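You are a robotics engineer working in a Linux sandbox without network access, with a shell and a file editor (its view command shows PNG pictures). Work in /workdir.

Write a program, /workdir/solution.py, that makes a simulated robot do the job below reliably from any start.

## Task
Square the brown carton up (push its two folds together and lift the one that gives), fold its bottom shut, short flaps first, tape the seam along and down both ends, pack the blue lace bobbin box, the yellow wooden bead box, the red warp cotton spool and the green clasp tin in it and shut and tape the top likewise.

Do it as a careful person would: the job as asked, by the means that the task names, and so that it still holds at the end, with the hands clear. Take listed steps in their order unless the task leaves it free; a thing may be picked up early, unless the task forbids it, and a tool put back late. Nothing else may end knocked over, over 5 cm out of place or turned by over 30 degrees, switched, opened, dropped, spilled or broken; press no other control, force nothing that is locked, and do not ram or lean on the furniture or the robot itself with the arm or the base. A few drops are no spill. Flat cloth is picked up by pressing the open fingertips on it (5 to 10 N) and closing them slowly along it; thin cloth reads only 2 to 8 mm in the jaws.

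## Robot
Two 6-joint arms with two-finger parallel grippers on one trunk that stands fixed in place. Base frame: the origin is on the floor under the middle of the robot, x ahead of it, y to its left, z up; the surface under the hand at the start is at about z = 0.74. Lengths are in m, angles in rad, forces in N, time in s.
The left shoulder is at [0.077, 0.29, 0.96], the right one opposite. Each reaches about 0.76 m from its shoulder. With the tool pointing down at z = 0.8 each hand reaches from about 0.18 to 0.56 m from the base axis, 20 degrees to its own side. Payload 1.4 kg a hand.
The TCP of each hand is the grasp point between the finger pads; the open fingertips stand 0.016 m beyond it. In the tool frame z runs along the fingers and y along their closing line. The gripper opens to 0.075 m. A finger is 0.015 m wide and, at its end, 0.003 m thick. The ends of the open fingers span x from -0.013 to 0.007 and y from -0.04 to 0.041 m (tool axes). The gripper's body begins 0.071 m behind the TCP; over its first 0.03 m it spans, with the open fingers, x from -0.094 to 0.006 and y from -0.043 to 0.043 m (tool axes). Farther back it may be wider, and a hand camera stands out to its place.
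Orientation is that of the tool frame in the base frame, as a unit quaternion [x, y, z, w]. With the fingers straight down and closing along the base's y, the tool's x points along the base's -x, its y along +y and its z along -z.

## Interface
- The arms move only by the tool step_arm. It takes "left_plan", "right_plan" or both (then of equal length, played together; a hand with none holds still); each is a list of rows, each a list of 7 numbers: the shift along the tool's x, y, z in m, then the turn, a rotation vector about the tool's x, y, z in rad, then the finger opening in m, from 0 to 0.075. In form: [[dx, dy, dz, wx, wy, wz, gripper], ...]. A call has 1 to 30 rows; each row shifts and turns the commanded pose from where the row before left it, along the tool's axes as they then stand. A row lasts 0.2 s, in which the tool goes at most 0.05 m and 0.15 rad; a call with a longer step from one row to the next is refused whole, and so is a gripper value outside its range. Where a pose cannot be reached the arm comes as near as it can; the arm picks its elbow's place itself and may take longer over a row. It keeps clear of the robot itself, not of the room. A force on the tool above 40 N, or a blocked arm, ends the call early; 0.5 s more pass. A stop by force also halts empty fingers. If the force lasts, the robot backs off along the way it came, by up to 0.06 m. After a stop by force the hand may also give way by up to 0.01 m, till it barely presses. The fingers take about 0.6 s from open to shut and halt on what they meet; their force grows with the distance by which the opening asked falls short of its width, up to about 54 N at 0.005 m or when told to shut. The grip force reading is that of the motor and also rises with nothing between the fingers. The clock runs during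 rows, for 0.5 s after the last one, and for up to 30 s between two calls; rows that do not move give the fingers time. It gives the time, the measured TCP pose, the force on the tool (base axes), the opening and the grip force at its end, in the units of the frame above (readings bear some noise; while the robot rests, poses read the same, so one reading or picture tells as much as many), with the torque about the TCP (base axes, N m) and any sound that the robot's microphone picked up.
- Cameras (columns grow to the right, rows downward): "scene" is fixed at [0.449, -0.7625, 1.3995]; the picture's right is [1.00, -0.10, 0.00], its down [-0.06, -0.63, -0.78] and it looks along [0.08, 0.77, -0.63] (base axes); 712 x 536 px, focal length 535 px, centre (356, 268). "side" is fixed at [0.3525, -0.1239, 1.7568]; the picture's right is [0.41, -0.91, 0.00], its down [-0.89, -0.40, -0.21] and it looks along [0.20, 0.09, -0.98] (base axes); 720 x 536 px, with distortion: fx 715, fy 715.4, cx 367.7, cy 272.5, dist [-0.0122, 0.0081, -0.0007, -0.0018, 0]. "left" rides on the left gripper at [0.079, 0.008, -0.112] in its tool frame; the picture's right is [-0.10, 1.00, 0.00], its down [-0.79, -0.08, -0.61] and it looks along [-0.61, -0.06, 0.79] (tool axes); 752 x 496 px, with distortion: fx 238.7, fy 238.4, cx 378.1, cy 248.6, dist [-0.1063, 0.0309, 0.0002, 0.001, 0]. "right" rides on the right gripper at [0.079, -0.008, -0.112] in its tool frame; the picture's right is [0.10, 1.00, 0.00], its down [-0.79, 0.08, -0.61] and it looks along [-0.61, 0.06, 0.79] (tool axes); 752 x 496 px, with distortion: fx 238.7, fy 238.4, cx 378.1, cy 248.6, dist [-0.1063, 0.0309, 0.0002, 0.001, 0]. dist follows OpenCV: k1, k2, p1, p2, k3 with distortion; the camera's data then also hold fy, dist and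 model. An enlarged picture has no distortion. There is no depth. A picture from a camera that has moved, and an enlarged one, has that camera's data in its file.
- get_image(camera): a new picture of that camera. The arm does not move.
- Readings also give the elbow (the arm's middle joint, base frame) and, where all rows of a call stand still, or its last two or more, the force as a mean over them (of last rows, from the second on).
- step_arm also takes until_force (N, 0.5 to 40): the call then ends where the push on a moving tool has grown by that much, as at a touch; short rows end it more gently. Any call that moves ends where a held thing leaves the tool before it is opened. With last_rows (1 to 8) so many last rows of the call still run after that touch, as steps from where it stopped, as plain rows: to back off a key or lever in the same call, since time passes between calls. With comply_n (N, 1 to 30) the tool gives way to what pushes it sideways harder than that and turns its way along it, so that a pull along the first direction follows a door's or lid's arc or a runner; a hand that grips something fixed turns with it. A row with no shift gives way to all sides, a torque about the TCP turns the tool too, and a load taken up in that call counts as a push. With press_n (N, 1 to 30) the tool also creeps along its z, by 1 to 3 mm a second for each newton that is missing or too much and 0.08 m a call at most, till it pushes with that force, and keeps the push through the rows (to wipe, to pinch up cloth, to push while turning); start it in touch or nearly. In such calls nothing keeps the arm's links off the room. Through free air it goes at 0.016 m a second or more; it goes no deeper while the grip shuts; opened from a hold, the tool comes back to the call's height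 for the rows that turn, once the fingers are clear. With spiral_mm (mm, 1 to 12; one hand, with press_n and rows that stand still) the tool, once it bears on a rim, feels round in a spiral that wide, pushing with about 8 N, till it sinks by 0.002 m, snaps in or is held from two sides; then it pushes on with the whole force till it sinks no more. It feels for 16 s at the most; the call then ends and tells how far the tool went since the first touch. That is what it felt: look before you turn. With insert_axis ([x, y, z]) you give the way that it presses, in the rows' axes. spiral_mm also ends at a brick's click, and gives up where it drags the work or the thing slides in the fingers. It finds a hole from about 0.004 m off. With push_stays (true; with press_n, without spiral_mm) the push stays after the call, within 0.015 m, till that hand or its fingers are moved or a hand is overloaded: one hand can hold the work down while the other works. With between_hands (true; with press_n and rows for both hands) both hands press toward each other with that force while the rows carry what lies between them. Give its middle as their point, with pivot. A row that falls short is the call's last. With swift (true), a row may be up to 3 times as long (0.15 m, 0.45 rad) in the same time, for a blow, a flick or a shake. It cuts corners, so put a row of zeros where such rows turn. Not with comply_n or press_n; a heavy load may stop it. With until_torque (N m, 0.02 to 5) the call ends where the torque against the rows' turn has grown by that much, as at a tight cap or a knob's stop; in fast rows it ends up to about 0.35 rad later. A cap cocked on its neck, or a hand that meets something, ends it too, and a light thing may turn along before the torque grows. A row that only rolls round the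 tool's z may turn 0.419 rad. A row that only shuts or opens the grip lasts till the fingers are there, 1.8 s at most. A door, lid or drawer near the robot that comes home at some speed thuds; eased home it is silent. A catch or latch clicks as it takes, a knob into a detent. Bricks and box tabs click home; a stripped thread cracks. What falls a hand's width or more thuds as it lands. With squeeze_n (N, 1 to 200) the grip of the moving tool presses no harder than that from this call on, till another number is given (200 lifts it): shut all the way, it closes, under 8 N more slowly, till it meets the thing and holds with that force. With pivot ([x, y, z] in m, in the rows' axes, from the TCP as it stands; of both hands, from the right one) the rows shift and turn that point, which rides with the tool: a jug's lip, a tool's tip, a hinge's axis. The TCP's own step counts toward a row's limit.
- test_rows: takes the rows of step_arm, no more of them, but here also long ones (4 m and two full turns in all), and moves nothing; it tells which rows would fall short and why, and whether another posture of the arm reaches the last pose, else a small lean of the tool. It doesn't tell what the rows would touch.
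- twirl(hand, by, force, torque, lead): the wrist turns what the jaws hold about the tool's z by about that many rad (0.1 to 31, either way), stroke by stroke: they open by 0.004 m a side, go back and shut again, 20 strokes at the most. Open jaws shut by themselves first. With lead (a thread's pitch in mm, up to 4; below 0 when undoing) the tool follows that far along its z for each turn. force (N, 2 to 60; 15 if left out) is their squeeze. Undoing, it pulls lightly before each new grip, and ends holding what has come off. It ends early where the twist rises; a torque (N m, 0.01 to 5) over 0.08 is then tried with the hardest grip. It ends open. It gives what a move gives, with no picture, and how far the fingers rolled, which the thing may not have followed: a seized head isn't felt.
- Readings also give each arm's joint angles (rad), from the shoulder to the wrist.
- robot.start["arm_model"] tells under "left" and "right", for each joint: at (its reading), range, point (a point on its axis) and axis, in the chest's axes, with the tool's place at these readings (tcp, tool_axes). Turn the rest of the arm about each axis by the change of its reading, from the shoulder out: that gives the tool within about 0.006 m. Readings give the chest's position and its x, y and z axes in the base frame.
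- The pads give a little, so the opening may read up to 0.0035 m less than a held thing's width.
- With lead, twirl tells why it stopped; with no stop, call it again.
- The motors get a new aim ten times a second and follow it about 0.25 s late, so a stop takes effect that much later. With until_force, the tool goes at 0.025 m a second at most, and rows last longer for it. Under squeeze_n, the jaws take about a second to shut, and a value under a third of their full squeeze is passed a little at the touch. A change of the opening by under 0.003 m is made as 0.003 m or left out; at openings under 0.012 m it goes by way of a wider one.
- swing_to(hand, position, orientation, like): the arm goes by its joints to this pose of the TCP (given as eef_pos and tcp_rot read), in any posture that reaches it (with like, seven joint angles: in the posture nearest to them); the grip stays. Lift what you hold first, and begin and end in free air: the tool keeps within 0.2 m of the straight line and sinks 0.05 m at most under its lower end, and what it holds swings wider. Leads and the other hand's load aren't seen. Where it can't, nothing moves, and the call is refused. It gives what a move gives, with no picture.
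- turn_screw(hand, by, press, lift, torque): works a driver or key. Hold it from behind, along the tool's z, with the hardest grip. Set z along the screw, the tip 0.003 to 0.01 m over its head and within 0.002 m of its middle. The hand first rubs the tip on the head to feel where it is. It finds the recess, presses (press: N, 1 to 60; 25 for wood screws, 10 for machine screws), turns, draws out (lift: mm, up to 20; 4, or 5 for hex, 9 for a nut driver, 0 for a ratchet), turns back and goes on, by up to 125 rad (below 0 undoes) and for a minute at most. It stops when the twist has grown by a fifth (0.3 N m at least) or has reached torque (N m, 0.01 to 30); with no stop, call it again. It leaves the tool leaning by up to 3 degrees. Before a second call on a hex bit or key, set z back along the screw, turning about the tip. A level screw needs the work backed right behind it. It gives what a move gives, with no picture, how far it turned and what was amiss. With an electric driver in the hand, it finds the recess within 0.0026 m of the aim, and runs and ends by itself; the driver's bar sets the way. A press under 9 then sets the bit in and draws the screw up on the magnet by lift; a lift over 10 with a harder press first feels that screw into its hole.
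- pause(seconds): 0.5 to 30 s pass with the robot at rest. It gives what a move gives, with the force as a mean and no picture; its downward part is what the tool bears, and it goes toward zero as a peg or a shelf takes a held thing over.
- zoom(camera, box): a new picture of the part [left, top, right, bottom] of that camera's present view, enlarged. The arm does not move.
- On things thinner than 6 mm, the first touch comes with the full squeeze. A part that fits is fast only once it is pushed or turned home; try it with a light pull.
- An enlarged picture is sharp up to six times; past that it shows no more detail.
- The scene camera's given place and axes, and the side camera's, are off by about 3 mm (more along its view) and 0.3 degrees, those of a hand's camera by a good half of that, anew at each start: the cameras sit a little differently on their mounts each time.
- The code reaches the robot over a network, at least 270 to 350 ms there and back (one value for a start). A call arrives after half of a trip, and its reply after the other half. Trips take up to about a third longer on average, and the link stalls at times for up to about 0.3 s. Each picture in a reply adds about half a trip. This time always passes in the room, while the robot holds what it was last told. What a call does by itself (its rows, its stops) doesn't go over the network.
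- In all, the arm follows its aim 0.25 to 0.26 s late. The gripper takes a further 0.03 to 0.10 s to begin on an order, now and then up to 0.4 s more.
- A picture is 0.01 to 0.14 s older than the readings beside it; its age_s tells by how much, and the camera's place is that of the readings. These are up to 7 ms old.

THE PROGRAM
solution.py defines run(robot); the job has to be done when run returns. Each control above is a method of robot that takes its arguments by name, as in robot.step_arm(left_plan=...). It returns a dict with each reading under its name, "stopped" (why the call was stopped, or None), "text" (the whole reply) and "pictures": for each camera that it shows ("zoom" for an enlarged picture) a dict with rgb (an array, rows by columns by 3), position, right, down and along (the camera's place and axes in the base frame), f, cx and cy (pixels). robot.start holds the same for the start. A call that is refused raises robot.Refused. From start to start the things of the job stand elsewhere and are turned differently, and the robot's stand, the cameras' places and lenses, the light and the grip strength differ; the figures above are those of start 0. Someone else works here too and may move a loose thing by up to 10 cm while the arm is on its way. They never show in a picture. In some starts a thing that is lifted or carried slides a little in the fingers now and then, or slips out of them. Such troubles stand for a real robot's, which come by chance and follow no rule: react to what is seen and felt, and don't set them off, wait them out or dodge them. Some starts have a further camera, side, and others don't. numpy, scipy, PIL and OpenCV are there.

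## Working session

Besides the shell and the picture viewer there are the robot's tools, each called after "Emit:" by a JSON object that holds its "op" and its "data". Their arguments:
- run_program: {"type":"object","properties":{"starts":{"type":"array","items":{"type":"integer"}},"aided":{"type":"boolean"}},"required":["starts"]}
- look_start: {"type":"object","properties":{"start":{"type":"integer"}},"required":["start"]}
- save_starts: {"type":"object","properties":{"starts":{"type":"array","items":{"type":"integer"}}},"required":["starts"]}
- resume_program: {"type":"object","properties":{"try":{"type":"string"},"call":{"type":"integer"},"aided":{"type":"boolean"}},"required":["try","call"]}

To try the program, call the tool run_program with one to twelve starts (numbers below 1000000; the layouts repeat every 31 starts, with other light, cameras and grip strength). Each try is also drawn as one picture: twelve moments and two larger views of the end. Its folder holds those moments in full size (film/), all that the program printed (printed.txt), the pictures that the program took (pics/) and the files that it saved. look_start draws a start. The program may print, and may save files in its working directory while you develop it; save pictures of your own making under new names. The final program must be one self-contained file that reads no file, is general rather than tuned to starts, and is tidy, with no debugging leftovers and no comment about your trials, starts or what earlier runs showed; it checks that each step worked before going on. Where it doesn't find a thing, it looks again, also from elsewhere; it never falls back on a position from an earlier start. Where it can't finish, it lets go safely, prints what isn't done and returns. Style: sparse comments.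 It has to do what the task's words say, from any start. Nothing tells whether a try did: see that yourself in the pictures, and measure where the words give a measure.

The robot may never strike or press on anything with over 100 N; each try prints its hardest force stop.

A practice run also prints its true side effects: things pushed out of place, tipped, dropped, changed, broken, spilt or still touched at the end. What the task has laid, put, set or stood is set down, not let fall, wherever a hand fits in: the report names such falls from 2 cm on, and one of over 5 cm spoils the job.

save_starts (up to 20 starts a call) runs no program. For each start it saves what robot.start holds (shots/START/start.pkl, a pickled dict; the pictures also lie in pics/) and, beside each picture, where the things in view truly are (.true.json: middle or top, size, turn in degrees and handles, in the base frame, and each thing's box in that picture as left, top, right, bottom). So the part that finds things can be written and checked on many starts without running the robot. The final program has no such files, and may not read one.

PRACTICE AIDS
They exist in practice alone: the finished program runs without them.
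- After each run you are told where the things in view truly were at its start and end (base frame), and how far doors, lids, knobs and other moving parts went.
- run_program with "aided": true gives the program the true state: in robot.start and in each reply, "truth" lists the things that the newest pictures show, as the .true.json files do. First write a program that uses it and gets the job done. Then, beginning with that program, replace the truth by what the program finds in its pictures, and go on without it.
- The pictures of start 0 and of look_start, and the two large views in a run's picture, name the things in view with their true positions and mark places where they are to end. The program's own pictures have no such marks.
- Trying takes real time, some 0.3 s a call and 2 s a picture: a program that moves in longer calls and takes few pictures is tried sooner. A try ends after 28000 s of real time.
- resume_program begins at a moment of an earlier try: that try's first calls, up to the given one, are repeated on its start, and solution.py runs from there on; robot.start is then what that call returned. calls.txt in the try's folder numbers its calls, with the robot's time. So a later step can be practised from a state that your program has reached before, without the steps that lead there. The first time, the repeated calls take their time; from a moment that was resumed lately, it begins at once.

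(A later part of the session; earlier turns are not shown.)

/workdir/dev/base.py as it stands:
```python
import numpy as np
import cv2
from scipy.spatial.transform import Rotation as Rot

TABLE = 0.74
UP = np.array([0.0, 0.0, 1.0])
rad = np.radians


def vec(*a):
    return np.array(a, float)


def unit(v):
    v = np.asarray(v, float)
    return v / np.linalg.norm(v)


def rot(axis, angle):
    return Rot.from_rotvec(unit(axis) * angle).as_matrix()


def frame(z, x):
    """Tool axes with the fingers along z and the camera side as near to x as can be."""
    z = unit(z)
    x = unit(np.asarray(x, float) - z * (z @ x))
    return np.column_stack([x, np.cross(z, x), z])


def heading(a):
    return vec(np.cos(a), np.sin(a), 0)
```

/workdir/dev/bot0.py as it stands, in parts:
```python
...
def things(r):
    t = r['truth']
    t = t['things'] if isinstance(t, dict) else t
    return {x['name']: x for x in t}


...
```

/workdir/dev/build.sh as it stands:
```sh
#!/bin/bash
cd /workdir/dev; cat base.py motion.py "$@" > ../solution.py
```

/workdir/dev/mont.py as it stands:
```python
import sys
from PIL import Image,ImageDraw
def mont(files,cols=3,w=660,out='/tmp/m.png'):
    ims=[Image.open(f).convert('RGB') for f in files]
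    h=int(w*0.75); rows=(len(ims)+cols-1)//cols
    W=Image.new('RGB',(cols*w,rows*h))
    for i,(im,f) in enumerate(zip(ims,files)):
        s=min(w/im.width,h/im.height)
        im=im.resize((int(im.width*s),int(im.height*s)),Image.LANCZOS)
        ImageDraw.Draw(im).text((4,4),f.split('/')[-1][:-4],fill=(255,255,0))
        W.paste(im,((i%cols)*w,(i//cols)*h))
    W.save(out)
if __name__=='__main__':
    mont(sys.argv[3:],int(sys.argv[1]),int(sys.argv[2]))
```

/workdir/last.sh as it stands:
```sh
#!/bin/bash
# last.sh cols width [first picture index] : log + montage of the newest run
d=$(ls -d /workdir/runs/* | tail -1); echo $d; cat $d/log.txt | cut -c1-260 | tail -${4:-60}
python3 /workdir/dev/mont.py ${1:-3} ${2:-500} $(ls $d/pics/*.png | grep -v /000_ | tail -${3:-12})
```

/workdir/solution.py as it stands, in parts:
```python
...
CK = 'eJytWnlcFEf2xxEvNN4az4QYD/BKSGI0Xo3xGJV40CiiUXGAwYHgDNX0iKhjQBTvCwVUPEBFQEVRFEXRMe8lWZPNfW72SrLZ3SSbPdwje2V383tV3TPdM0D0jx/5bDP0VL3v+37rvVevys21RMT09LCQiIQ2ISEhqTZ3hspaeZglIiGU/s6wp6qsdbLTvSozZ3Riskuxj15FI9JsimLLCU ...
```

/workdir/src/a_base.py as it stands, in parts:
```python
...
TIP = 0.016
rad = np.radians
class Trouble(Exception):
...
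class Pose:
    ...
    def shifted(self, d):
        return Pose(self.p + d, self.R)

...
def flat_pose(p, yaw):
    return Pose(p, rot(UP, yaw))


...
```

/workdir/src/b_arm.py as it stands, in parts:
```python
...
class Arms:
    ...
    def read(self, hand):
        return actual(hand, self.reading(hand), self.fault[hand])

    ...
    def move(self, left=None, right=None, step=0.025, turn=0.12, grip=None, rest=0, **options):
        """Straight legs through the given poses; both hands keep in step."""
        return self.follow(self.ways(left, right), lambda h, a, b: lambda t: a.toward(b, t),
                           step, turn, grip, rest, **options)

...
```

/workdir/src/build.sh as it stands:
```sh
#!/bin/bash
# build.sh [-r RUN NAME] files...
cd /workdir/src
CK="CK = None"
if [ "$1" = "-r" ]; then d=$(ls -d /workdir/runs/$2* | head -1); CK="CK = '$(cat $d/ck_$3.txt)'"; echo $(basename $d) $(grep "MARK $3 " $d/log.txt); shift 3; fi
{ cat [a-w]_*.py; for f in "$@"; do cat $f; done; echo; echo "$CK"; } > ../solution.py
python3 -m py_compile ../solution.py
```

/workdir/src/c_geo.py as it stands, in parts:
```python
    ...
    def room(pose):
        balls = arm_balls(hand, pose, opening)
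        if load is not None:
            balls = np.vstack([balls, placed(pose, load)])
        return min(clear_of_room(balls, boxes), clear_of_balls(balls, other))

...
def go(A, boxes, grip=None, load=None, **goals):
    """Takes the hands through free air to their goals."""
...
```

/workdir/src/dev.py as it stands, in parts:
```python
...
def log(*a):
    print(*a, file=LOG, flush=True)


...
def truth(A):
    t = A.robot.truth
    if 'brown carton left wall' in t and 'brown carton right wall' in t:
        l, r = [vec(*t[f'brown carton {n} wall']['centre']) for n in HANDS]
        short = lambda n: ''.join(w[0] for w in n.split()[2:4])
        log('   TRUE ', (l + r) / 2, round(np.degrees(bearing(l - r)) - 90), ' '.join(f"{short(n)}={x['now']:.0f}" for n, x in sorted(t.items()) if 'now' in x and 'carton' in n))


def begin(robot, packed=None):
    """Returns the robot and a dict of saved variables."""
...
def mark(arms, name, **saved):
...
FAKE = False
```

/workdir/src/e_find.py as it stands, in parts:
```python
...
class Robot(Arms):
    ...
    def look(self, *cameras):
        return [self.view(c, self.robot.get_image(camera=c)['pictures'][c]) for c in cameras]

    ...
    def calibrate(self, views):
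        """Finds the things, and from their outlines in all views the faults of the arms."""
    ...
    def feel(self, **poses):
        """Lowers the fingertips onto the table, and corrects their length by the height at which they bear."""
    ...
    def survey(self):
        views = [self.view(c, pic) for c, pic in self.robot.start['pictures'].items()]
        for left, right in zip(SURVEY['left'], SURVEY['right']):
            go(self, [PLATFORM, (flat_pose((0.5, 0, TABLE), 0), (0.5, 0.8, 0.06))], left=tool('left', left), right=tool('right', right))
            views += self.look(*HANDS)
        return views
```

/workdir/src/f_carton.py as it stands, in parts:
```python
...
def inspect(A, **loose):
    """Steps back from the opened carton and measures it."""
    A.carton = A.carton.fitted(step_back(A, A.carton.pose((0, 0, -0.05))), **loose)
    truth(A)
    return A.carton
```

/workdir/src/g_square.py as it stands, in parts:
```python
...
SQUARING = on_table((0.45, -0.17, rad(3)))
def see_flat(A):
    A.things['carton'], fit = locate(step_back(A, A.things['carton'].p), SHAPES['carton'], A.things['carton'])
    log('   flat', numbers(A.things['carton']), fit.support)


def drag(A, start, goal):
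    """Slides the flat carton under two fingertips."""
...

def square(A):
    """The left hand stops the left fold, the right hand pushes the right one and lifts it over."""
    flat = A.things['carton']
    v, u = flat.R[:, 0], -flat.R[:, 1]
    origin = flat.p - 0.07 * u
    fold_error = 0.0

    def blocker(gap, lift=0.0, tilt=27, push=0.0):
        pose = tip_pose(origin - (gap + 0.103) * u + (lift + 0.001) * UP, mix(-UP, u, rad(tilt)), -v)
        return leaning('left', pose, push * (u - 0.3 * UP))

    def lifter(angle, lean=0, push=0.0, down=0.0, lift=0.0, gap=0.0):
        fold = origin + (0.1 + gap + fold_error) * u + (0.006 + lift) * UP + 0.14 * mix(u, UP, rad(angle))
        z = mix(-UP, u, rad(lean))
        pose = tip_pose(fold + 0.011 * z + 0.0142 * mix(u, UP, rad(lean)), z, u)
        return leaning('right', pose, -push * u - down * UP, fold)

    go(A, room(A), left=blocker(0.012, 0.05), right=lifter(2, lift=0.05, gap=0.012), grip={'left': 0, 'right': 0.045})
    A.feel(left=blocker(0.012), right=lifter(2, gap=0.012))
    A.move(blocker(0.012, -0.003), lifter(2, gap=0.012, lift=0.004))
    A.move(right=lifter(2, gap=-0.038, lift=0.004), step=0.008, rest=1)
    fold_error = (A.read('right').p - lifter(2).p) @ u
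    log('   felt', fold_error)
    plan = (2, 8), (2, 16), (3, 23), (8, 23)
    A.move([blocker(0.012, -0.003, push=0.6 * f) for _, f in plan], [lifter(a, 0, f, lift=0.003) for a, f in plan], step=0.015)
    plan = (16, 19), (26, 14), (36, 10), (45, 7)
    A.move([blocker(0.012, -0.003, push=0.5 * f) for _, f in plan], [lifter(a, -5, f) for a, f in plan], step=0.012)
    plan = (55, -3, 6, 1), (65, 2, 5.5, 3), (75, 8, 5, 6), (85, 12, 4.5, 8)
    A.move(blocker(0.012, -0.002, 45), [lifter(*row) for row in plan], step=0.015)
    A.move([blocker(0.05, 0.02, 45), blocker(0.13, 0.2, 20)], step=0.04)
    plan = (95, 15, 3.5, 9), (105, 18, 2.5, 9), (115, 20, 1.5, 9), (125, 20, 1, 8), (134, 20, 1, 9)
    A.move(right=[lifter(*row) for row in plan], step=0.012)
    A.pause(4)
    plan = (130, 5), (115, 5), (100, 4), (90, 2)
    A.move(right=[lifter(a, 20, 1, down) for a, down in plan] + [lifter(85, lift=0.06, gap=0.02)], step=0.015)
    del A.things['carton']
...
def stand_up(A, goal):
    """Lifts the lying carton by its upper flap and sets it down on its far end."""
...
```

View /tmp/m.png

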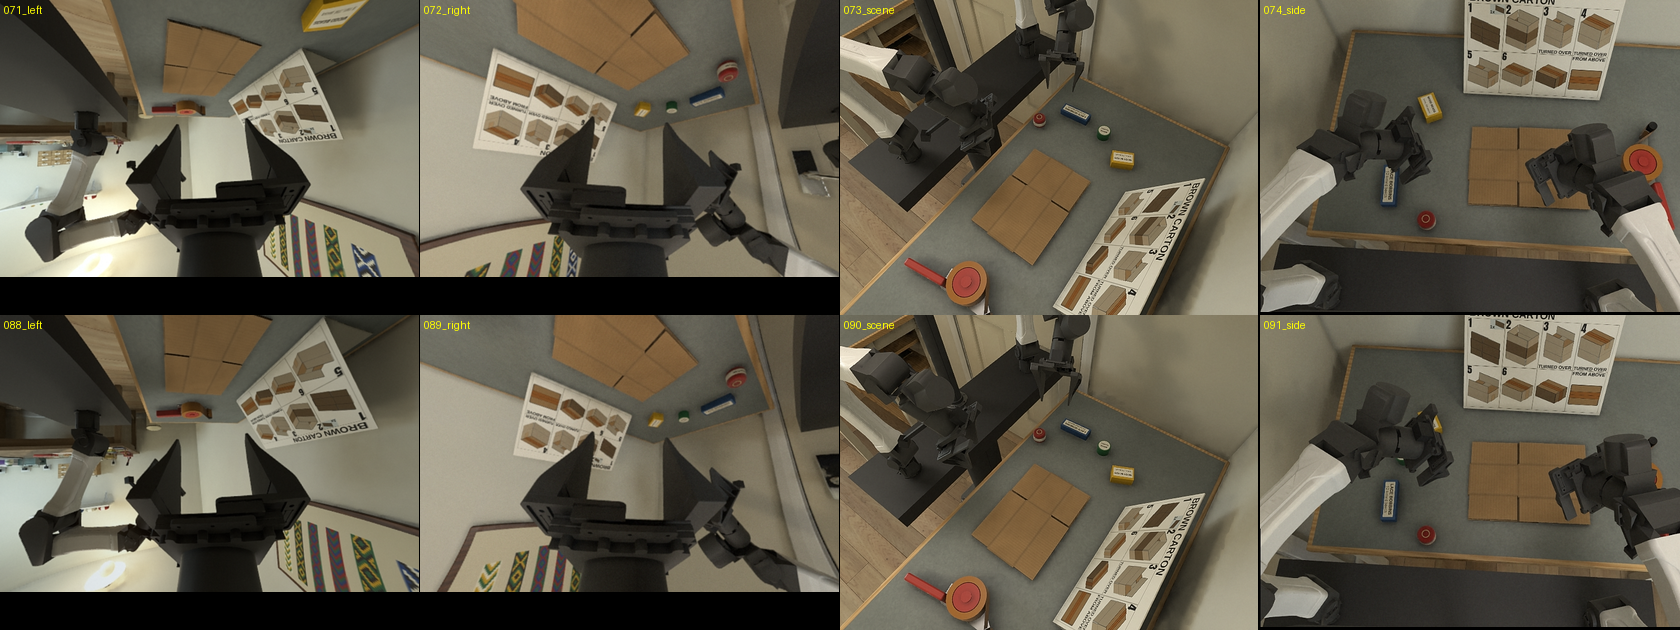

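```bash
cd /workdir/src; python3 - <<'E'
s=open('g_square.py').read()
a=s.index('def square(A)'); b=s.index("    plan = (2, 8), (2, 16)")
body=s[a:b].replace('def square(A)','def trial(A)')
body+='''    for lean, tilt, high in (0, 27, 0), (-12, 27, 0), (-12, 10, 0), (-22, 27, 0), (-12, 27, 0.004):
        log('VARIANT', lean, tilt, high)
        A.move(blocker(0.010, -0.003 + 1.7 * high, tilt), lifter(2, lean, 2, lift=0.003), step=0.015)
        A.move(blocker(0.010, -0.003 + 1.7 * high, tilt, push=6), lifter(2, lean, 10, lift=0.003), step=0.015)
        for f in 18, 24, 30:
            A.move(blocker(0.008, -0.003 + 1.7 * high, tilt, push=0.7 * f), lifter(8, lean, f, lift=0.003), step=0.015, rest=1)
            A.look('side'); log('   lw', f, A.robot.truth['brown carton left wall']['now'], A.robot.truth['brown carton back wall']['now'])
            if A.robot.truth['brown carton left wall']['now'] > 4: break
        A.move(blocker(0.010, -0.003, tilt, push=3), lifter(2, lean, 4, lift=0.003), step=0.015)


def run(robot):
    A, S = begin(robot, CK)
    trial(A)
'''
open('x_t2.py','w').write(body)
E
./build.sh -r 045_start24 flat dev.py x_t2.py && python3 fake.py 24 | tail -5
```

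```text
045_start24 == MARK flat call 32

#81 t53 r [449 -307 755] e[-0 0 -0|-0 -0 -0] F[0 -1 -0] o45.0 
```

Emit:
{"op": "resume_program", "data": {"try": "045_start24", "call": 32, "aided": true}}

```text
start 24: the program ran to its end; ended at 129 s after 53 calls; force stops 0; side effects: carton back is still touched; picture: runs/046_start24/film.png
truly, at the start (base frame, m): brown carton middle [0.395, -0.1, 0.741], turned -90.0 degrees; blue lace bobbin box middle [0.352, 0.221, 0.754], turned -176.0 degrees; brown carton inside top [0.35, -0.1, 0.813], turned -90.0 degrees; yellow wooden bead box middle [0.601, 0.135, 0.758], turned -154.0 degrees; red warp cotton spool middle [0.259, 0.109, 0.761], turned -59.0 degrees; green clasp tin middle [0.489, 0.201, 0.757], turned -168.0 degrees; brown carton left bottom flap middle [0.313, -0.07, 0.747], turned to 0.0 degrees (shut 90.0, open 0.0); brown carton front bottom flap middle [0.31, -0.1, 0.741], turned to 0.0 degrees (shut 90.0, open 0.0); brown carton left wall middle [0.395, -0.07, 0.747], turned to 2.0 degrees (shut 90.0, open 0.0); brown carton back bottom flap middle [0.309, -0.24, 0.75], turned to 0.0 degrees (shut 90.0, open 0.0); brown carton back wall middle [0.395, -0.24, 0.75], turned to 178.0 degrees (shut 90.0, open 0.0); brown carton left top flap middle [0.477, -0.07, 0.747], turned to 0.0 degrees (shut 90.0, open 0.0); brown carton front top flap middle [0.48, -0.1, 0.741], turned to 0.0 degrees (shut 90.0, open 0.0); brown carton back top flap middle [0.48, -0.24, 0.75], turned to 0.0 degrees (shut 90.0, open 0.0); red tape gun middle [0.414, -0.486, 0.769], turned 10.0 degrees; door lever middle [0.089, 0.522, 1.021], turned to -0.0 degrees (shut 0.0, open 40.0)
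truly, at the end (base frame, m): brown carton middle [0.444, -0.146, 0.745], turned -88.0 degrees; blue lace bobbin box middle [0.352, 0.221, 0.754], turned -176.0 degrees; brown carton inside top [0.399, -0.15, 0.816], turned -88.0 degrees; yellow wooden bead box middle [0.601, 0.135, 0.758], turned -154.0 degrees; red warp cotton spool middle [0.259, 0.109, 0.761], turned -59.0 degrees; green clasp tin middle [0.489, 0.201, 0.757], turned -168.0 degrees; brown carton back wall middle [0.448, -0.286, 0.748], turned to 178.0 degrees (shut 90.0, open 0.0); brown carton right wall middle [0.449, -0.316, 0.741], turned to 2.0 degrees (shut 90.0, open 0.0); brown carton back bottom flap middle [0.363, -0.289, 0.748], turned to -0.0 degrees (shut 90.0, open 0.0); brown carton right bottom flap middle [0.367, -0.319, 0.742], turned to 0.4 degrees (shut 90.0, open 0.0); brown carton back top flap middle [0.534, -0.283, 0.748], turned to 0.1 degrees (shut 90.0, open 0.0); brown carton right top flap middle [0.531, -0.313, 0.742], turned to 0.3 degrees (shut 90.0, open 0.0); brown carton left wall middle [0.443, -0.116, 0.752], turned to 2.0 degrees (shut 90.0, open 0.0); brown carton left bottom flap middle [0.361, -0.119, 0.752], turned to 0.0 degrees (shut 90.0, open 0.0); brown carton left top flap middle [0.525, -0.113, 0.752], turned to 0.0 degrees (shut 90.0, open 0.0); brown carton front bottom flap middle [0.358, -0.149, 0.745], turned to 0.2 degrees (shut 90.0, open 0.0)
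truly, parts that move: brown carton left bottom flap turns from 90 (shut) to 0 (open) degrees: 0 at the start, 0 to 0 on the way, 0 at the end; brown carton front bottom flap turns from 90 (shut) to 0 (open) degrees: 0 at the start, 0 to 0.2 on the way, 0.2 at the end; brown carton left wall turns from 90 (shut) to 0 (open) degrees: 2 at the start, 2 to 2 on the way, 2 at the end; brown carton back bottom flap turns from 90 (shut) to 0 (open) degrees: 0 at the start, 0 to 0 on the way, -0 at the end; brown carton back wall turns from 90 (shut) to 0 (open) degrees: 178 at the start, 178 to 178 on the way, 178 at the end; brown carton left top flap turns from 90 (shut) to 0 (open) degrees: 0 at the start, 0 to 0 on the way, 0 at the end; brown carton front top flap turns from 90 (shut) to 0 (open) degrees: 0 at the start, 0 to 0.1 on the way, 0 at the end; brown carton back top flap turns from 90 (shut) to 0 (open) degrees: 0 at the start, 0 to 0.1 on the way, 0.1 at the end
```

```bash
cd /workdir; ./last.sh 4 420 8 90 | grep -A200 felt | grep -B2 'lw\|VAR' | grep -v '^--'
```

```text
   felt -0.02325795578866398
VARIANT 0 27 0
#43 t78 l [434 14 756] e[-5 24 -9|6 1 -0] F[-4 16 8] o0.0 
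#43 t78 r [451 -328 771] e[2 -49 3|-14 -1 -1] F[2 -18 -1] o45.0 
   lw 18 2.0 178.0
#45 t80 l [434 13 756] e[-5 32 -14|9 1 0] F[-0 18 8] o0.0 
#45 t80 r [451 -326 772] e[4 -64 4|-19 -1 -1] F[-2 -22 2] o45.0 
   lw 24 2.0 178.0
#47 t82 l [435 17 756] e[-5 44 -19|12 0 0] F[1 3 4] o0.0 ['stopped in row 3 (right hand): the arm was blocked (hand on something outside); the commanded pose is now the ']
#47 t82 r [452 -331 773] e[6 -87 3|-26 -2 -1] F[0 -0 -0] o45.0 
   lw 30 2.0 178.0
#49 t84 l [436 11 756] e[-2 -0 1|-0 1 -0] F[-5 5 4] o0.0 
#49 t84 r [450 -320 763] e[-0 2 6|0 0 0] F[-0 -1 14] o45.0 
VARIANT -12 27 0
#52 t89 l [438 -13 765] e[-1 -2 0|-1 0 -0] F[2 -0 -0] o0.0 
#52 t89 r [445 -274 772] e[-1 5 -1|2 0 0] F[0 -0 -2] o45.0 
   lw 18 2.0 178.0
#54 t91 l [438 -21 769] e[-1 -3 -1|-1 0 0] F[-1 -1 -2] o0.0 
#54 t91 r [444 -256 777] e[-0 6 0|2 0 0] F[3 -1 -1] o45.0 
   lw 24 2.0 178.0
#56 t93 l [439 -30 776] e[-1 -3 1|-1 0 0] F[-2 1 1] o0.0 
#56 t93 r [442 -239 783] e[0 6 2|2 0 0] F[-4 0 0] o45.0 
   lw 30 2.0 178.0
#58 t96 l [436 5 756] e[-1 -6 1|-2 0 0] F[-3 1 2] o0.0 
#58 t96 r [446 -285 766] e[-4 37 11|11 1 -0] F[1 8 19] o45.0 
VARIANT -12 10 0
#61 t100 l [441 -29 765] e[-1 -2 2|-1 -0 -0] F[1 -1 0] o0.0 
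#61 t100 r [446 -273 773] e[-0 6 0|2 0 -0] F[5 -1 -2] o45.0 
   lw 18 2.0 178.0
#63 t102 l [443 -42 770] e[0 -3 2|-1 -0 0] F[-4 2 1] o0.0 
#63 t102 r [444 -256 778] e[-1 6 1|2 0 -0] F[4 1 -1] o45.0 
   lw 24 2.0 178.0
#65 t104 l [443 -54 774] e[-1 -3 1|-1 0 0] F[3 -2 -0] o0.0 
#65 t104 r [443 -240 783] e[0 5 2|2 0 -0] F[-0 -1 1] o45.0 
   lw 30 2.0 178.0
#67 t107 l [438 -5 757] e[-0 -9 2|-3 0 0] F[5 -3 -1] o0.0 
#67 t107 r [447 -286 767] e[-3 36 11|11 1 -0] F[-0 7 20] o45.0 
VARIANT -22 27 0
#70 t111 l [439 -14 766] e[-1 -3 1|-1 0 0] F[-2 -0 1] o0.0 
#70 t111 r [444 -275 776] e[-1 6 -2|2 0 -0] F[1 -0 -2] o45.0 
   lw 18 2.0 178.0
#72 t113 l [439 -22 772] e[-0 -3 2|-1 0 -0] F[0 1 1] o0.0 
#72 t113 r [442 -260 784] e[-2 5 1|2 1 0] F[0 -0 -0] o45.0 
   lw 24 2.0 178.0
#74 t115 l [439 -30 776] e[-1 -3 1|-1 0 -0] F[-0 -0 0] o0.0 
#74 t115 r [442 -244 792] e[0 5 2|2 0 0] F[-3 -0 1] o45.0 
   lw 30 2.0 178.0
#76 t118 l [436 5 757] e[-1 -6 2|-2 1 0] F[2 -2 1] o0.0 
#76 t118 r [446 -290 767] e[-3 32 12|10 1 -0] F[0 5 15] o45.0 
VARIANT -12 27 0.004
#79 t122 l [438 -13 772] e[-1 -2 0|-1 0 0] F[3 -2 1] o0.0 
#79 t122 r [446 -273 773] e[-0 6 -0|2 0 -0] F[3 -1 -1] o45.0 
   lw 18 2.0 178.0
#81 t124 l [439 -21 777] e[-1 -3 0|-1 0 0] F[-4 2 1] o0.0 
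#81 t124 r [444 -256 778] e[-1 6 1|2 0 -0] F[-2 0 -1] o45.0 
   lw 24 2.0 178.0
#83 t126 l [439 -30 783] e[-0 -3 1|-1 -0 -0] F[1 1 0] o0.0 
#83 t126 r [443 -240 784] e[1 5 2|2 0 0] F[-2 0 1] o45.0 
   lw 30 2.0 178.0
```

```bash
cd /workdir; for r in 019 020 021; do echo $r; grep -A14 'dz\|touch' runs/$r*/log.txt | cut -c1-120 | grep -v MARK | head -16; done; cd src; python3 - <<'E'
s=open('x_t2.py').read()
a=s.index("    for lean, tilt, high in"); b=s.index("def run")
s=s[:a]+'''    for lean, low, tilt, high in (0, 0.0, 27, 0), (-12, 0.0, 27, 0), (-22, 0, 27, 0), (0, 0.003, 27, 0.005), (-12, 0.0, 27, 0.005), (-12, 0, 8, 0), (10, 0, 27, 0):
        log('VARIANT', lean, low, tilt, high)
        A.move(blocker(0.016, -0.003 + high, tilt), lifter(2, lean, gap=0.012, lift=0.002), step=0.015)
        A.move(blocker(0.010, -0.003 + high, tilt), lifter(2, lean, gap=0.006, lift=low + 0.001), step=0.015)
        A.move(blocker(0.010, -0.003 + high, tilt, push=4), lifter(2, lean, 7, lift=low + 0.001), step=0.015)
        for f in 12, 17, 21:
            A.move(blocker(0.008, -0.003 + high, tilt, push=0.7 * f), lifter(6, lean, f, lift=low + 0.001), step=0.015, rest=1)
            A.look('side'); log('   lw', f, A.robot.truth['brown carton left wall']['now'], A.robot.truth['brown carton back wall']['now'])
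            if A.robot.truth['brown carton left wall']['now'] > 3: break
        A.move(blocker(0.010, -0.003 + high, tilt, push=3), lifter(2, lean, 4, lift=low + 0.001), step=0.015)


'''+s[b:]
open('x_t2.py','w').write(s)
E
./build.sh -r 045_start24 flat dev.py x_t2.py && python3 fake.py 24 | tail -5
```

```text
019
dz {'left': np.float64(-0.00536876953850296), 'right': np.float64(0.0022210785697476254)}
#10 t17 l [470 78 750] e[-2 -10 -6|-2 1 -0] F[-6 3 5] o0.0 
#10 t17 r [468 -281 759] e[-3 -32 -1|-9 1 -1] F[1 -6 9] o0.0 
   PIC11 bb=0 bt=0 bw=178 fb=0 ft=0 lb=0 lt=0 lw=2 rb=0 rt=0 rw=2
#12 t19 r [468 -281 759] e[-3 -32 -1|-9 1 -1] F[2 -8 8] o0.0 
#13 t22 l [469 82 750] e[-4 -2 -9|-1 2 0] F[-4 8 6] o0.0 
#13 t22 r [470 -247 844] e[-1 -46 -9|-14 0 -0] F[2 -14 2] o0.0 
   PIC14 bb=0 bt=0 bw=178 fb=0 ft=0 lb=0 lt=0 lw=2 rb=0 rt=0 rw=2
#15 t24 l [469 79 749] e[-4 84 -6|4 2 1] F[-2 1 1] o0.0 ['stopped in row 4 (left hand): the force on the tool passed its
#15 t24 r [469 -251 858] e[-1 -88 -18|26 -0 1] F[0 0 1] o0.0 
   PIC16 bb=0 bt=0 bw=178 fb=0 ft=0 lb=0 lt=0 lw=2 rb=0 rt=-0 rw=2
#17 t27 l [474 114 948] e[1 -0 -2|-1 0 0] F[-6 1 -2] o0.0 
   PIC18 bb=0 bt=0 bw=178 fb=0 ft=0 lb=0 lw=2 rb=0 rt=0 rw=2 pe gun[0.614, -0.372, 0.769] 22.0 0
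#19 t29 r [469 -249 857] e[-0 2 -0|1 0 0] F[0 -0 1] o0.0 
#20 t33 r [469 -84 826] e[-0 5 4|1 -0 -0] F[-6 -5 -0] o0.0 
   PIC21 bb=0 bt=0 bw=178 fb=0 ft=0 lb=0 lt=0 lw=2 rb=0 rt=0 rw=2
020
dz {'left': np.float64(-0.004939522128082796), 'right': np.float64(0.002309844396469307)}
#12 t20 l [466 66 754] e[-0 3 -0|1 0 0] F[-2 3 2] o0.0 
#12 t20 r [469 -282 760] e[1 -5 -0|-1 -0 0] F[-2 -2 2] o0.0 
   PIC13 bb=0 bt=0 bw=178 fb=0 ft=-0 lb=0 lt=0 lw=2 rb=0 rt=0 rw=2
#14 t22 r [469 -282 760] e[1 -5 -0|-1 -0 0] F[-1 -2 2] o0.0 
#15 t23 l [461 30 772] e[0 1 -0|0 -0 0] F[-2 1 -0] o0.0 
#15 t23 r [467 -232 768] e[2 -2 0|-1 -0 0] F[-3 -1 1] o0.0 
   PIC16 bb=0 bt=0 bw=178 fb=0 ft=0 lb=0 lt=0 lw=2 rb=0 rt=0 rw=2
#17 t26 l [466 53 757] e[2 -6 4|-2 -0 -0] F[-1 -1 1] o0.0 
#17 t26 r [468 -227 852] e[0 -0 -0|0 -0 0] F[5 1 -1] o0.0 
   PIC18 bb=0 bt=0 bw=178 fb=0 ft=0 lb=0 lt=0 lw=2 rb=0 rt=0 rw=2
#19 t31 l [466 67 754] e[0 -1 1|-0 0 -0] F[-3 1 1] o0.0 
#19 t31 r [465 -88 876] e[-0 1 0|0 -0 0] F[-5 -4 -1] o0.0 
   PIC20 bb=0 bt=0 bw=178 fb=0 ft=0 lb=0 lt=0 lw=2 rb=0 rt=0 rw=2
#21 t33 l [465 188 947] e[-1 -1 -3|-0 0 -0] F[5 -0 -0] o0.0 
   PIC22 bb=0 bt=0 bw=178 fb=0 ft=0 lb=0 lt=0 lw=2 rb=0 rt=0 rw=2
021
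dz {'left': np.float64(-0.005739522128082708), 'right': np.float64(0.0009844413302044774), 'u': np.float64(-0.0220809448
   PIC16 bb=0 bt=0 bw=178 fb=0 ft=0 lb=0 lt=0 lw=2 rb=0 rt=0 rw=2
#17 t26 r [450 -283 761] e[-1 -12 -0|-3 0 0] F[-1 -5 0] o0.0 
#18 t28 r [446 -268 762] e[-2 -42 -8|-12 0 0] F[2 -14 -0] o0.0 
   PIC19 bb=0 bt=0 bw=178 fb=0 ft=0 lb=0 lt=0 lw=2 rb=0 rt=0 rw=2
#20 t31 r [445 -252 850] e[-5 -30 -2|-8 1 0] F[4 -10 1] o0.0 
   PIC21 bb=0 bt=0 bw=178 fb=0 ft=0 lb=0 lt=-0 lw=2 rb=0 rt=0 rw=2
#22 t35 l [475 75 746] e[9 8 2|2 -2 1] F[1 5 4] o0.0 
#22 t35 r [443 -97 882] e[1 -8 4|-2 -0 0] F[-3 -4 2] o0.0 
   PIC23 bb=0 bw=74 fb=1 ft=0 lb=-0 lt=-0 lw=106 rb=0 rt=0 rw=106 carton[0.481, -0.037, 0.743] -95.0 1
#24 t38 l [464 179 946] e[-1 -1 -3|-0 0 0] F[5 -2 1] o0.0 
   PIC25 bb=0 bt=0 bw=76 fb=1 ft=0 lb=-0 lw=104 rb=0 rt=0 rw=104 carton[0.479, -0.031, 0.741] -92.0 0
#26 t40 r [442 -94 880] e[0 -5 2|-1 0 0] F[-2 -3 1] o0.0 
#27 t42 r [440 -19 826] e[-0 -4 2|-1 -0 0] F[-2 -3 2] o0.0 
   PIC28 bb=0 bt=0 bw=46 fb=1 ft=0 lb=-0 lw=134 rb=0 rt=0 rw=134 carton[0.481, 0.004, 0.741] -96.0 0
#29 t46 r [440 -4 772] e[2 -6 5|-1 -0 -0] F[1 -2 4] o0.0 
045_start24 == MARK flat call 32

#106 t73 r [450 -306 756] e[-0 0 0|-0 0 -0] F[0 -1 -0] o45.0 
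```

Emit:
{"op": "resume_program", "data": {"try": "045_start24", "call": 32, "aided": true}}

```text
start 24: the program ran to its end; ended at 150 s after 74 calls; force stops 0; side effects: carton back is still touched; picture: runs/047_start24/film.png
truly, at the start (base frame, m): brown carton middle [0.395, -0.1, 0.741], turned -90.0 degrees; blue lace bobbin box middle [0.352, 0.221, 0.754], turned -176.0 degrees; brown carton inside top [0.35, -0.1, 0.813], turned -90.0 degrees; yellow wooden bead box middle [0.601, 0.135, 0.758], turned -154.0 degrees; red warp cotton spool middle [0.259, 0.109, 0.761], turned -59.0 degrees; green clasp tin middle [0.489, 0.201, 0.757], turned -168.0 degrees; brown carton left bottom flap middle [0.313, -0.07, 0.747], turned to 0.0 degrees (shut 90.0, open 0.0); brown carton front bottom flap middle [0.31, -0.1, 0.741], turned to 0.0 degrees (shut 90.0, open 0.0); brown carton left wall middle [0.395, -0.07, 0.747], turned to 2.0 degrees (shut 90.0, open 0.0); brown carton back bottom flap middle [0.309, -0.24, 0.75], turned to 0.0 degrees (shut 90.0, open 0.0); brown carton back wall middle [0.395, -0.24, 0.75], turned to 178.0 degrees (shut 90.0, open 0.0); brown carton left top flap middle [0.477, -0.07, 0.747], turned to 0.0 degrees (shut 90.0, open 0.0); brown carton front top flap middle [0.48, -0.1, 0.741], turned to 0.0 degrees (shut 90.0, open 0.0); brown carton back top flap middle [0.48, -0.24, 0.75], turned to 0.0 degrees (shut 90.0, open 0.0); red tape gun middle [0.414, -0.486, 0.769], turned 10.0 degrees; door lever middle [0.089, 0.522, 1.021], turned to -0.0 degrees (shut 0.0, open 40.0)
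truly, at the end (base frame, m): brown carton middle [0.442, -0.085, 0.745], turned -88.0 degrees; blue lace bobbin box middle [0.352, 0.221, 0.754], turned -176.0 degrees; brown carton inside top [0.398, -0.089, 0.816], turned -88.0 degrees; yellow wooden bead box middle [0.601, 0.135, 0.758], turned -154.0 degrees; red warp cotton spool middle [0.259, 0.109, 0.761], turned -59.0 degrees; green clasp tin middle [0.489, 0.201, 0.757], turned -168.0 degrees; brown carton left wall middle [0.441, -0.055, 0.752], turned to 2.0 degrees (shut 90.0, open 0.0); brown carton right wall middle [0.449, -0.255, 0.741], turned to 2.0 degrees (shut 90.0, open 0.0); brown carton back wall middle [0.448, -0.225, 0.748], turned to 178.0 degrees (shut 90.0, open 0.0); brown carton right bottom flap middle [0.367, -0.258, 0.742], turned to 0.2 degrees (shut 90.0, open 0.0); brown carton left bottom flap middle [0.359, -0.059, 0.752], turned to -0.0 degrees (shut 90.0, open 0.0); brown carton left top flap middle [0.523, -0.052, 0.752], turned to 0.0 degrees (shut 90.0, open 0.0); brown carton right top flap middle [0.531, -0.252, 0.742], turned to 0.0 degrees (shut 90.0, open 0.0); brown carton back bottom flap middle [0.363, -0.229, 0.748], turned to 0.0 degrees (shut 90.0, open 0.0); brown carton front bottom flap middle [0.357, -0.089, 0.745], turned to 0.3 degrees (shut 90.0, open 0.0); brown carton front top flap middle [0.528, -0.082, 0.745], turned to 0.1 degrees (shut 90.0, open 0.0)
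truly, parts that move: brown carton left bottom flap turns from 90 (shut) to 0 (open) degrees: 0 at the start, 0 to 0 on the way, -0 at the end; brown carton front bottom flap turns from 90 (shut) to 0 (open) degrees: 0 at the start, 0 to 0.3 on the way, 0.3 at the end; brown carton left wall turns from 90 (shut) to 0 (open) degrees: 2 at the start, 2 to 5.5 on the way, 2 at the end; brown carton back bottom flap turns from 90 (shut) to 0 (open) degrees: 0 at the start, 0 to 0 on the way, 0 at the end; brown carton back wall turns from 90 (shut) to 0 (open) degrees: 178 at the start, 174.5 to 178 on the way, 178 at the end; brown carton left top flap turns from 90 (shut) to 0 (open) degrees: 0 at the start, 0 to 0 on the way, 0 at the end; brown carton front top flap turns from 90 (shut) to 0 (open) degrees: 0 at the start, 0 to 0.1 on the way, 0.1 at the end; brown carton back top flap turns from 90 (shut) to 0 (open) degrees: 0 at the start, 0 to 0 on the way, 0 at the end
```

```bash
cd /workdir; ./last.sh 4 420 8 200 | grep -A200 felt | awk '/VARIANT/{print; n=0} /^#/{n++; if(n==5||n==6)print "   ",$0; l2=l1; l1=$0} /lw/{print $0, "|", l2, "|", l1}' | sed 's/ o[0-9.]* *//g; s/#[0-9]* t[0-9]* //g' | cut -c1-170
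```

```text
VARIANT 0 0.0 27 0
    l [435 17 756] e[-3 7 -0|2 1 -0] F[-4 7 5]
    r [451 -334 758] e[1 -22 4|-6 -0 -0] F[-3 -11 1]
   lw 12 2.0 178.0 | l [435 16 756] e[-4 17 -4|4 1 -0] F[-4 11 5]| r [451 -333 765] e[2 -36 3|-10 -1 -0] F[0 -15 -1]
   lw 17 5.5 174.5 | l [435 15 756] e[-4 24 -8|6 1 -0] F[-2 14 8]| r [451 -332 766] e[3 -49 5|-14 -1 -1] F[-1 -17 1]
VARIANT -12 0.0 27 0
    l [437 15 756] e[-1 6 -0|1 0 -0] F[-3 5 5]
    r [451 -337 758] e[2 -25 4|-7 -0 0] F[2 -10 8]
   lw 12 2.0 178.0 | l [436 14 756] e[-3 16 -5|4 0 -0] F[-2 11 6]| r [451 -335 762] e[3 -38 -2|-11 -1 -0] F[-2 -14 -0]
   lw 17 3.2 176.8 | l [436 13 756] e[-3 22 -8|6 1 -0] F[1 12 6]| r [450 -333 762] e[4 -51 -4|-15 -1 -0] F[1 -20 -1]
VARIANT -22 0 27 0
    l [437 14 756] e[-1 4 0|1 -0 -0] F[-1 1 2]
    r [451 -339 758] e[2 -26 4|-7 -0 0] F[2 -12 17]
   lw 12 2.0 178.0 | l [437 12 756] e[-2 14 -4|4 0 0] F[2 7 6]| r [452 -337 760] e[5 -39 -6|-11 -1 1] F[-2 -15 0]
   lw 17 2.0 178.0 | l [436 12 756] e[-3 21 -8|6 1 0] F[-4 14 7]| r [452 -334 760] e[6 -50 -10|-15 -2 1] F[0 -19 1]
   lw 21 2.2 177.8 | l [436 14 757] e[-3 29 -11|8 1 0] F[2 17 8]| r [453 -331 761] e[9 -58 -13|-17 -2 1] F[2 -21 1]
VARIANT 0 0.003 27 0.005
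    l [437 20 758] e[-1 10 -3|2 0 0] F[2 6 4]
    r [450 -331 759] e[0 -19 2|-5 -0 -0] F[2 -9 0]
   lw 12 2.0 178.0 | l [436 19 758] e[-3 20 -7|5 0 0] F[4 10 5]| r [451 -329 767] e[1 -32 3|-9 -0 -0] F[0 -12 -2]
   lw 17 2.1 178.0 | l [436 18 758] e[-3 27 -11|7 1 0] F[-2 15 6]| r [451 -328 767] e[2 -45 3|-13 -1 -1] F[-0 -16 -1]
   lw 21 2.1 178.0 | l [435 18 758] e[-4 33 -14|9 1 0] F[4 15 8]| r [451 -326 768] e[3 -55 4|-16 -1 -1] F[3 -18 -0]
VARIANT -12 0.0 27 0.005
    l [436 17 759] e[-2 8 -2|2 0 -0] F[1 4 4]
    r [450 -334 758] e[1 -22 4|-6 -0 0] F[3 -10 10]
   lw 12 2.0 178.0 | l [435 17 758] e[-4 19 -7|5 0 -0] F[1 11 4]| r [450 -331 761] e[2 -34 -3|-10 -0 0] F[1 -13 -2]
   lw 17 2.1 178.0 | l [434 18 758] e[-5 27 -11|7 1 -0] F[3 12 6]| r [449 -328 761] e[3 -46 -5|-13 -1 0] F[4 -16 -1]
   lw 21 2.1 178.0 | l [434 18 758] e[-5 33 -14|9 1 0] F[-3 18 7]| r [450 -326 762] e[5 -56 -6|-16 -1 0] F[1 -20 -1]
VARIANT -12 0 8 0
    l [435 16 756] e[-4 16 0|4 1 -1] F[-2 7 6]
    r [451 -331 758] e[2 -18 5|-5 -1 0] F[2 -9 11]
   lw 12 2.0 178.0 | l [435 15 756] e[-6 30 -3|7 1 -1] F[-3 13 5]| r [451 -329 762] e[3 -32 -3|-9 -1 0] F[-1 -13 -0]
   lw 17 2.0 178.0 | l [435 14 756] e[-7 40 -6|10 1 -2] F[-4 14 6]| r [450 -328 763] e[4 -45 -3|-13 -1 0] F[3 -17 -1]
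   lw 21 2.0 178.0 | l [435 13 756] e[-8 48 -8|12 1 -2] F[5 12 9]| r [450 -326 762] e[5 -55 -6|-16 -1 0] F[2 -22 -1]
VARIANT 10 0 27 0
    l [434 22 755] e[-3 12 -1|3 1 0] F[1 7 7]
    r [451 -328 759] e[0 -15 6|-5 -0 0] F[4 -6 1]
   lw 12 2.0 178.0 | l [434 20 755] e[-5 22 -5|5 1 0] F[1 12 9]| r [450 -322 764] e[-1 -23 5|-7 -0 -0] F[2 -9 0]
   lw 17 2.0 178.0 | l [434 19 756] e[-5 28 -9|7 1 0] F[2 14 11]| r [450 -320 765] e[-0 -35 8|-11 -0 -1] F[-0 -12 0]
   lw 21 2.0 178.0 | l [434 19 756] e[-5 33 -11|9 1 0] F[2 16 11]| r [450 -318 765] e[0 -45 9|-13 -1 -1] F[4 -17 1]
```

```bash
cd /workdir/src; python3 - <<'E'
s=open('g_square.py').read()
a=s.index("    go(A, room(A), left=blocker(0.012, 0.05)"); b=s.index("    plan = (55, -3, 6, 1)")
s=s[:a]+'''    def squeeze(rows, lean, lift=0.0):
        A.move([blocker(0.01, -0.003, push=0.65 * f) for _, f in rows], [lifter(a, lean, f, lift=lift) for a, f in rows], step=0.012)
        return np.linalg.norm(A.read('right')((-0.013, 0, 0.01)) - A.read('left')((0, 0, TIP)))

    go(A, room(A), left=blocker(0.012, 0.05), right=lifter(2, lift=0.05, gap=0.012), grip={'left': 0, 'right': 0.045})
    A.feel(left=blocker(0.012), right=lifter(2, gap=0.012))
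    A.move(blocker(0.012, -0.003), lifter(2, gap=0.012, lift=0.001))
    A.move(right=lifter(2, gap=-0.038, lift=0.001), step=0.008, rest=1)
    fold_error = (A.read('right').p - lifter(2).p) @ u
    log('   felt', fold_error)
    for lean in -4, 0, -12, -8:
        A.move(blocker(0.012, -0.003), lifter(2, lean, gap=0.006, lift=0.001), step=0.012)
        shut = squeeze(((2, 0), (2, 7), (2, 15), (3, 20)), lean, 0.0005)
        closer = shut - squeeze(((5, 23), (9, 23), (16, 21), (26, 17), (36, 11)), lean)
        log('   closer', closer)
        if closer > 0.008:
            break
        squeeze(((26, 10), (14, 10), (4, 8), (2, 3)), lean)
    else:
        raise Trouble('the carton does not open')
    squeeze(((45, 7),), -5)
'''+s[b:]
open('g_square.py','w').write(s)
E
cat > x_t.py <<'E'
def run(robot):
    A, S = begin(robot, CK)
    views = A.survey()
    if FAKE: A.things['carton'] = SQUARING.shifted((-0.03, 0.03, 0))
    else: A.calibrate(views)
    drag(A, A.things['carton'], SQUARING)
    see_flat(A)
    mark(A, 'flat')
    square(A)
    inspect(A, spread=(0.012, 0.012, 0.06, 0.1))
    mark(A, 'lying')
    stand_up(A, flat_pose((0.44, -0.13, 0.91), rad(22)))
    inspect(A, loose=(0.2, 0.06, 0.06, 0.06))
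    mark(A, 'standing')
E
./build.sh dev.py x_t.py && python3 fake.py 24 | tail -8
cat > /workdir/logs.sh <<'E'
#!/bin/bash
# logs.sh pattern : matching log lines of all starts of the newest run
n=$(ls /workdir/runs | tail -1 | cut -d_ -f1); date
for d in /workdir/runs/${n}_*; do echo "--- $(basename $d)"; grep -- "$1" $d/log.txt | cut -c1-${2:-200}; tail -4 $d/printed.txt | cut -c1-200; done
E
chmod +x /workdir/logs.sh
```

```text
Traceback (most recent call last):
  File "/workdir/src/fake.py", line 35, in <module>
    ns['run'](R())
    ~~~~~~~~~^^^^^
  File "<string>", line 1186, in run
  File "<string>", line 986, in square
solution.Trouble: the carton does not open
```

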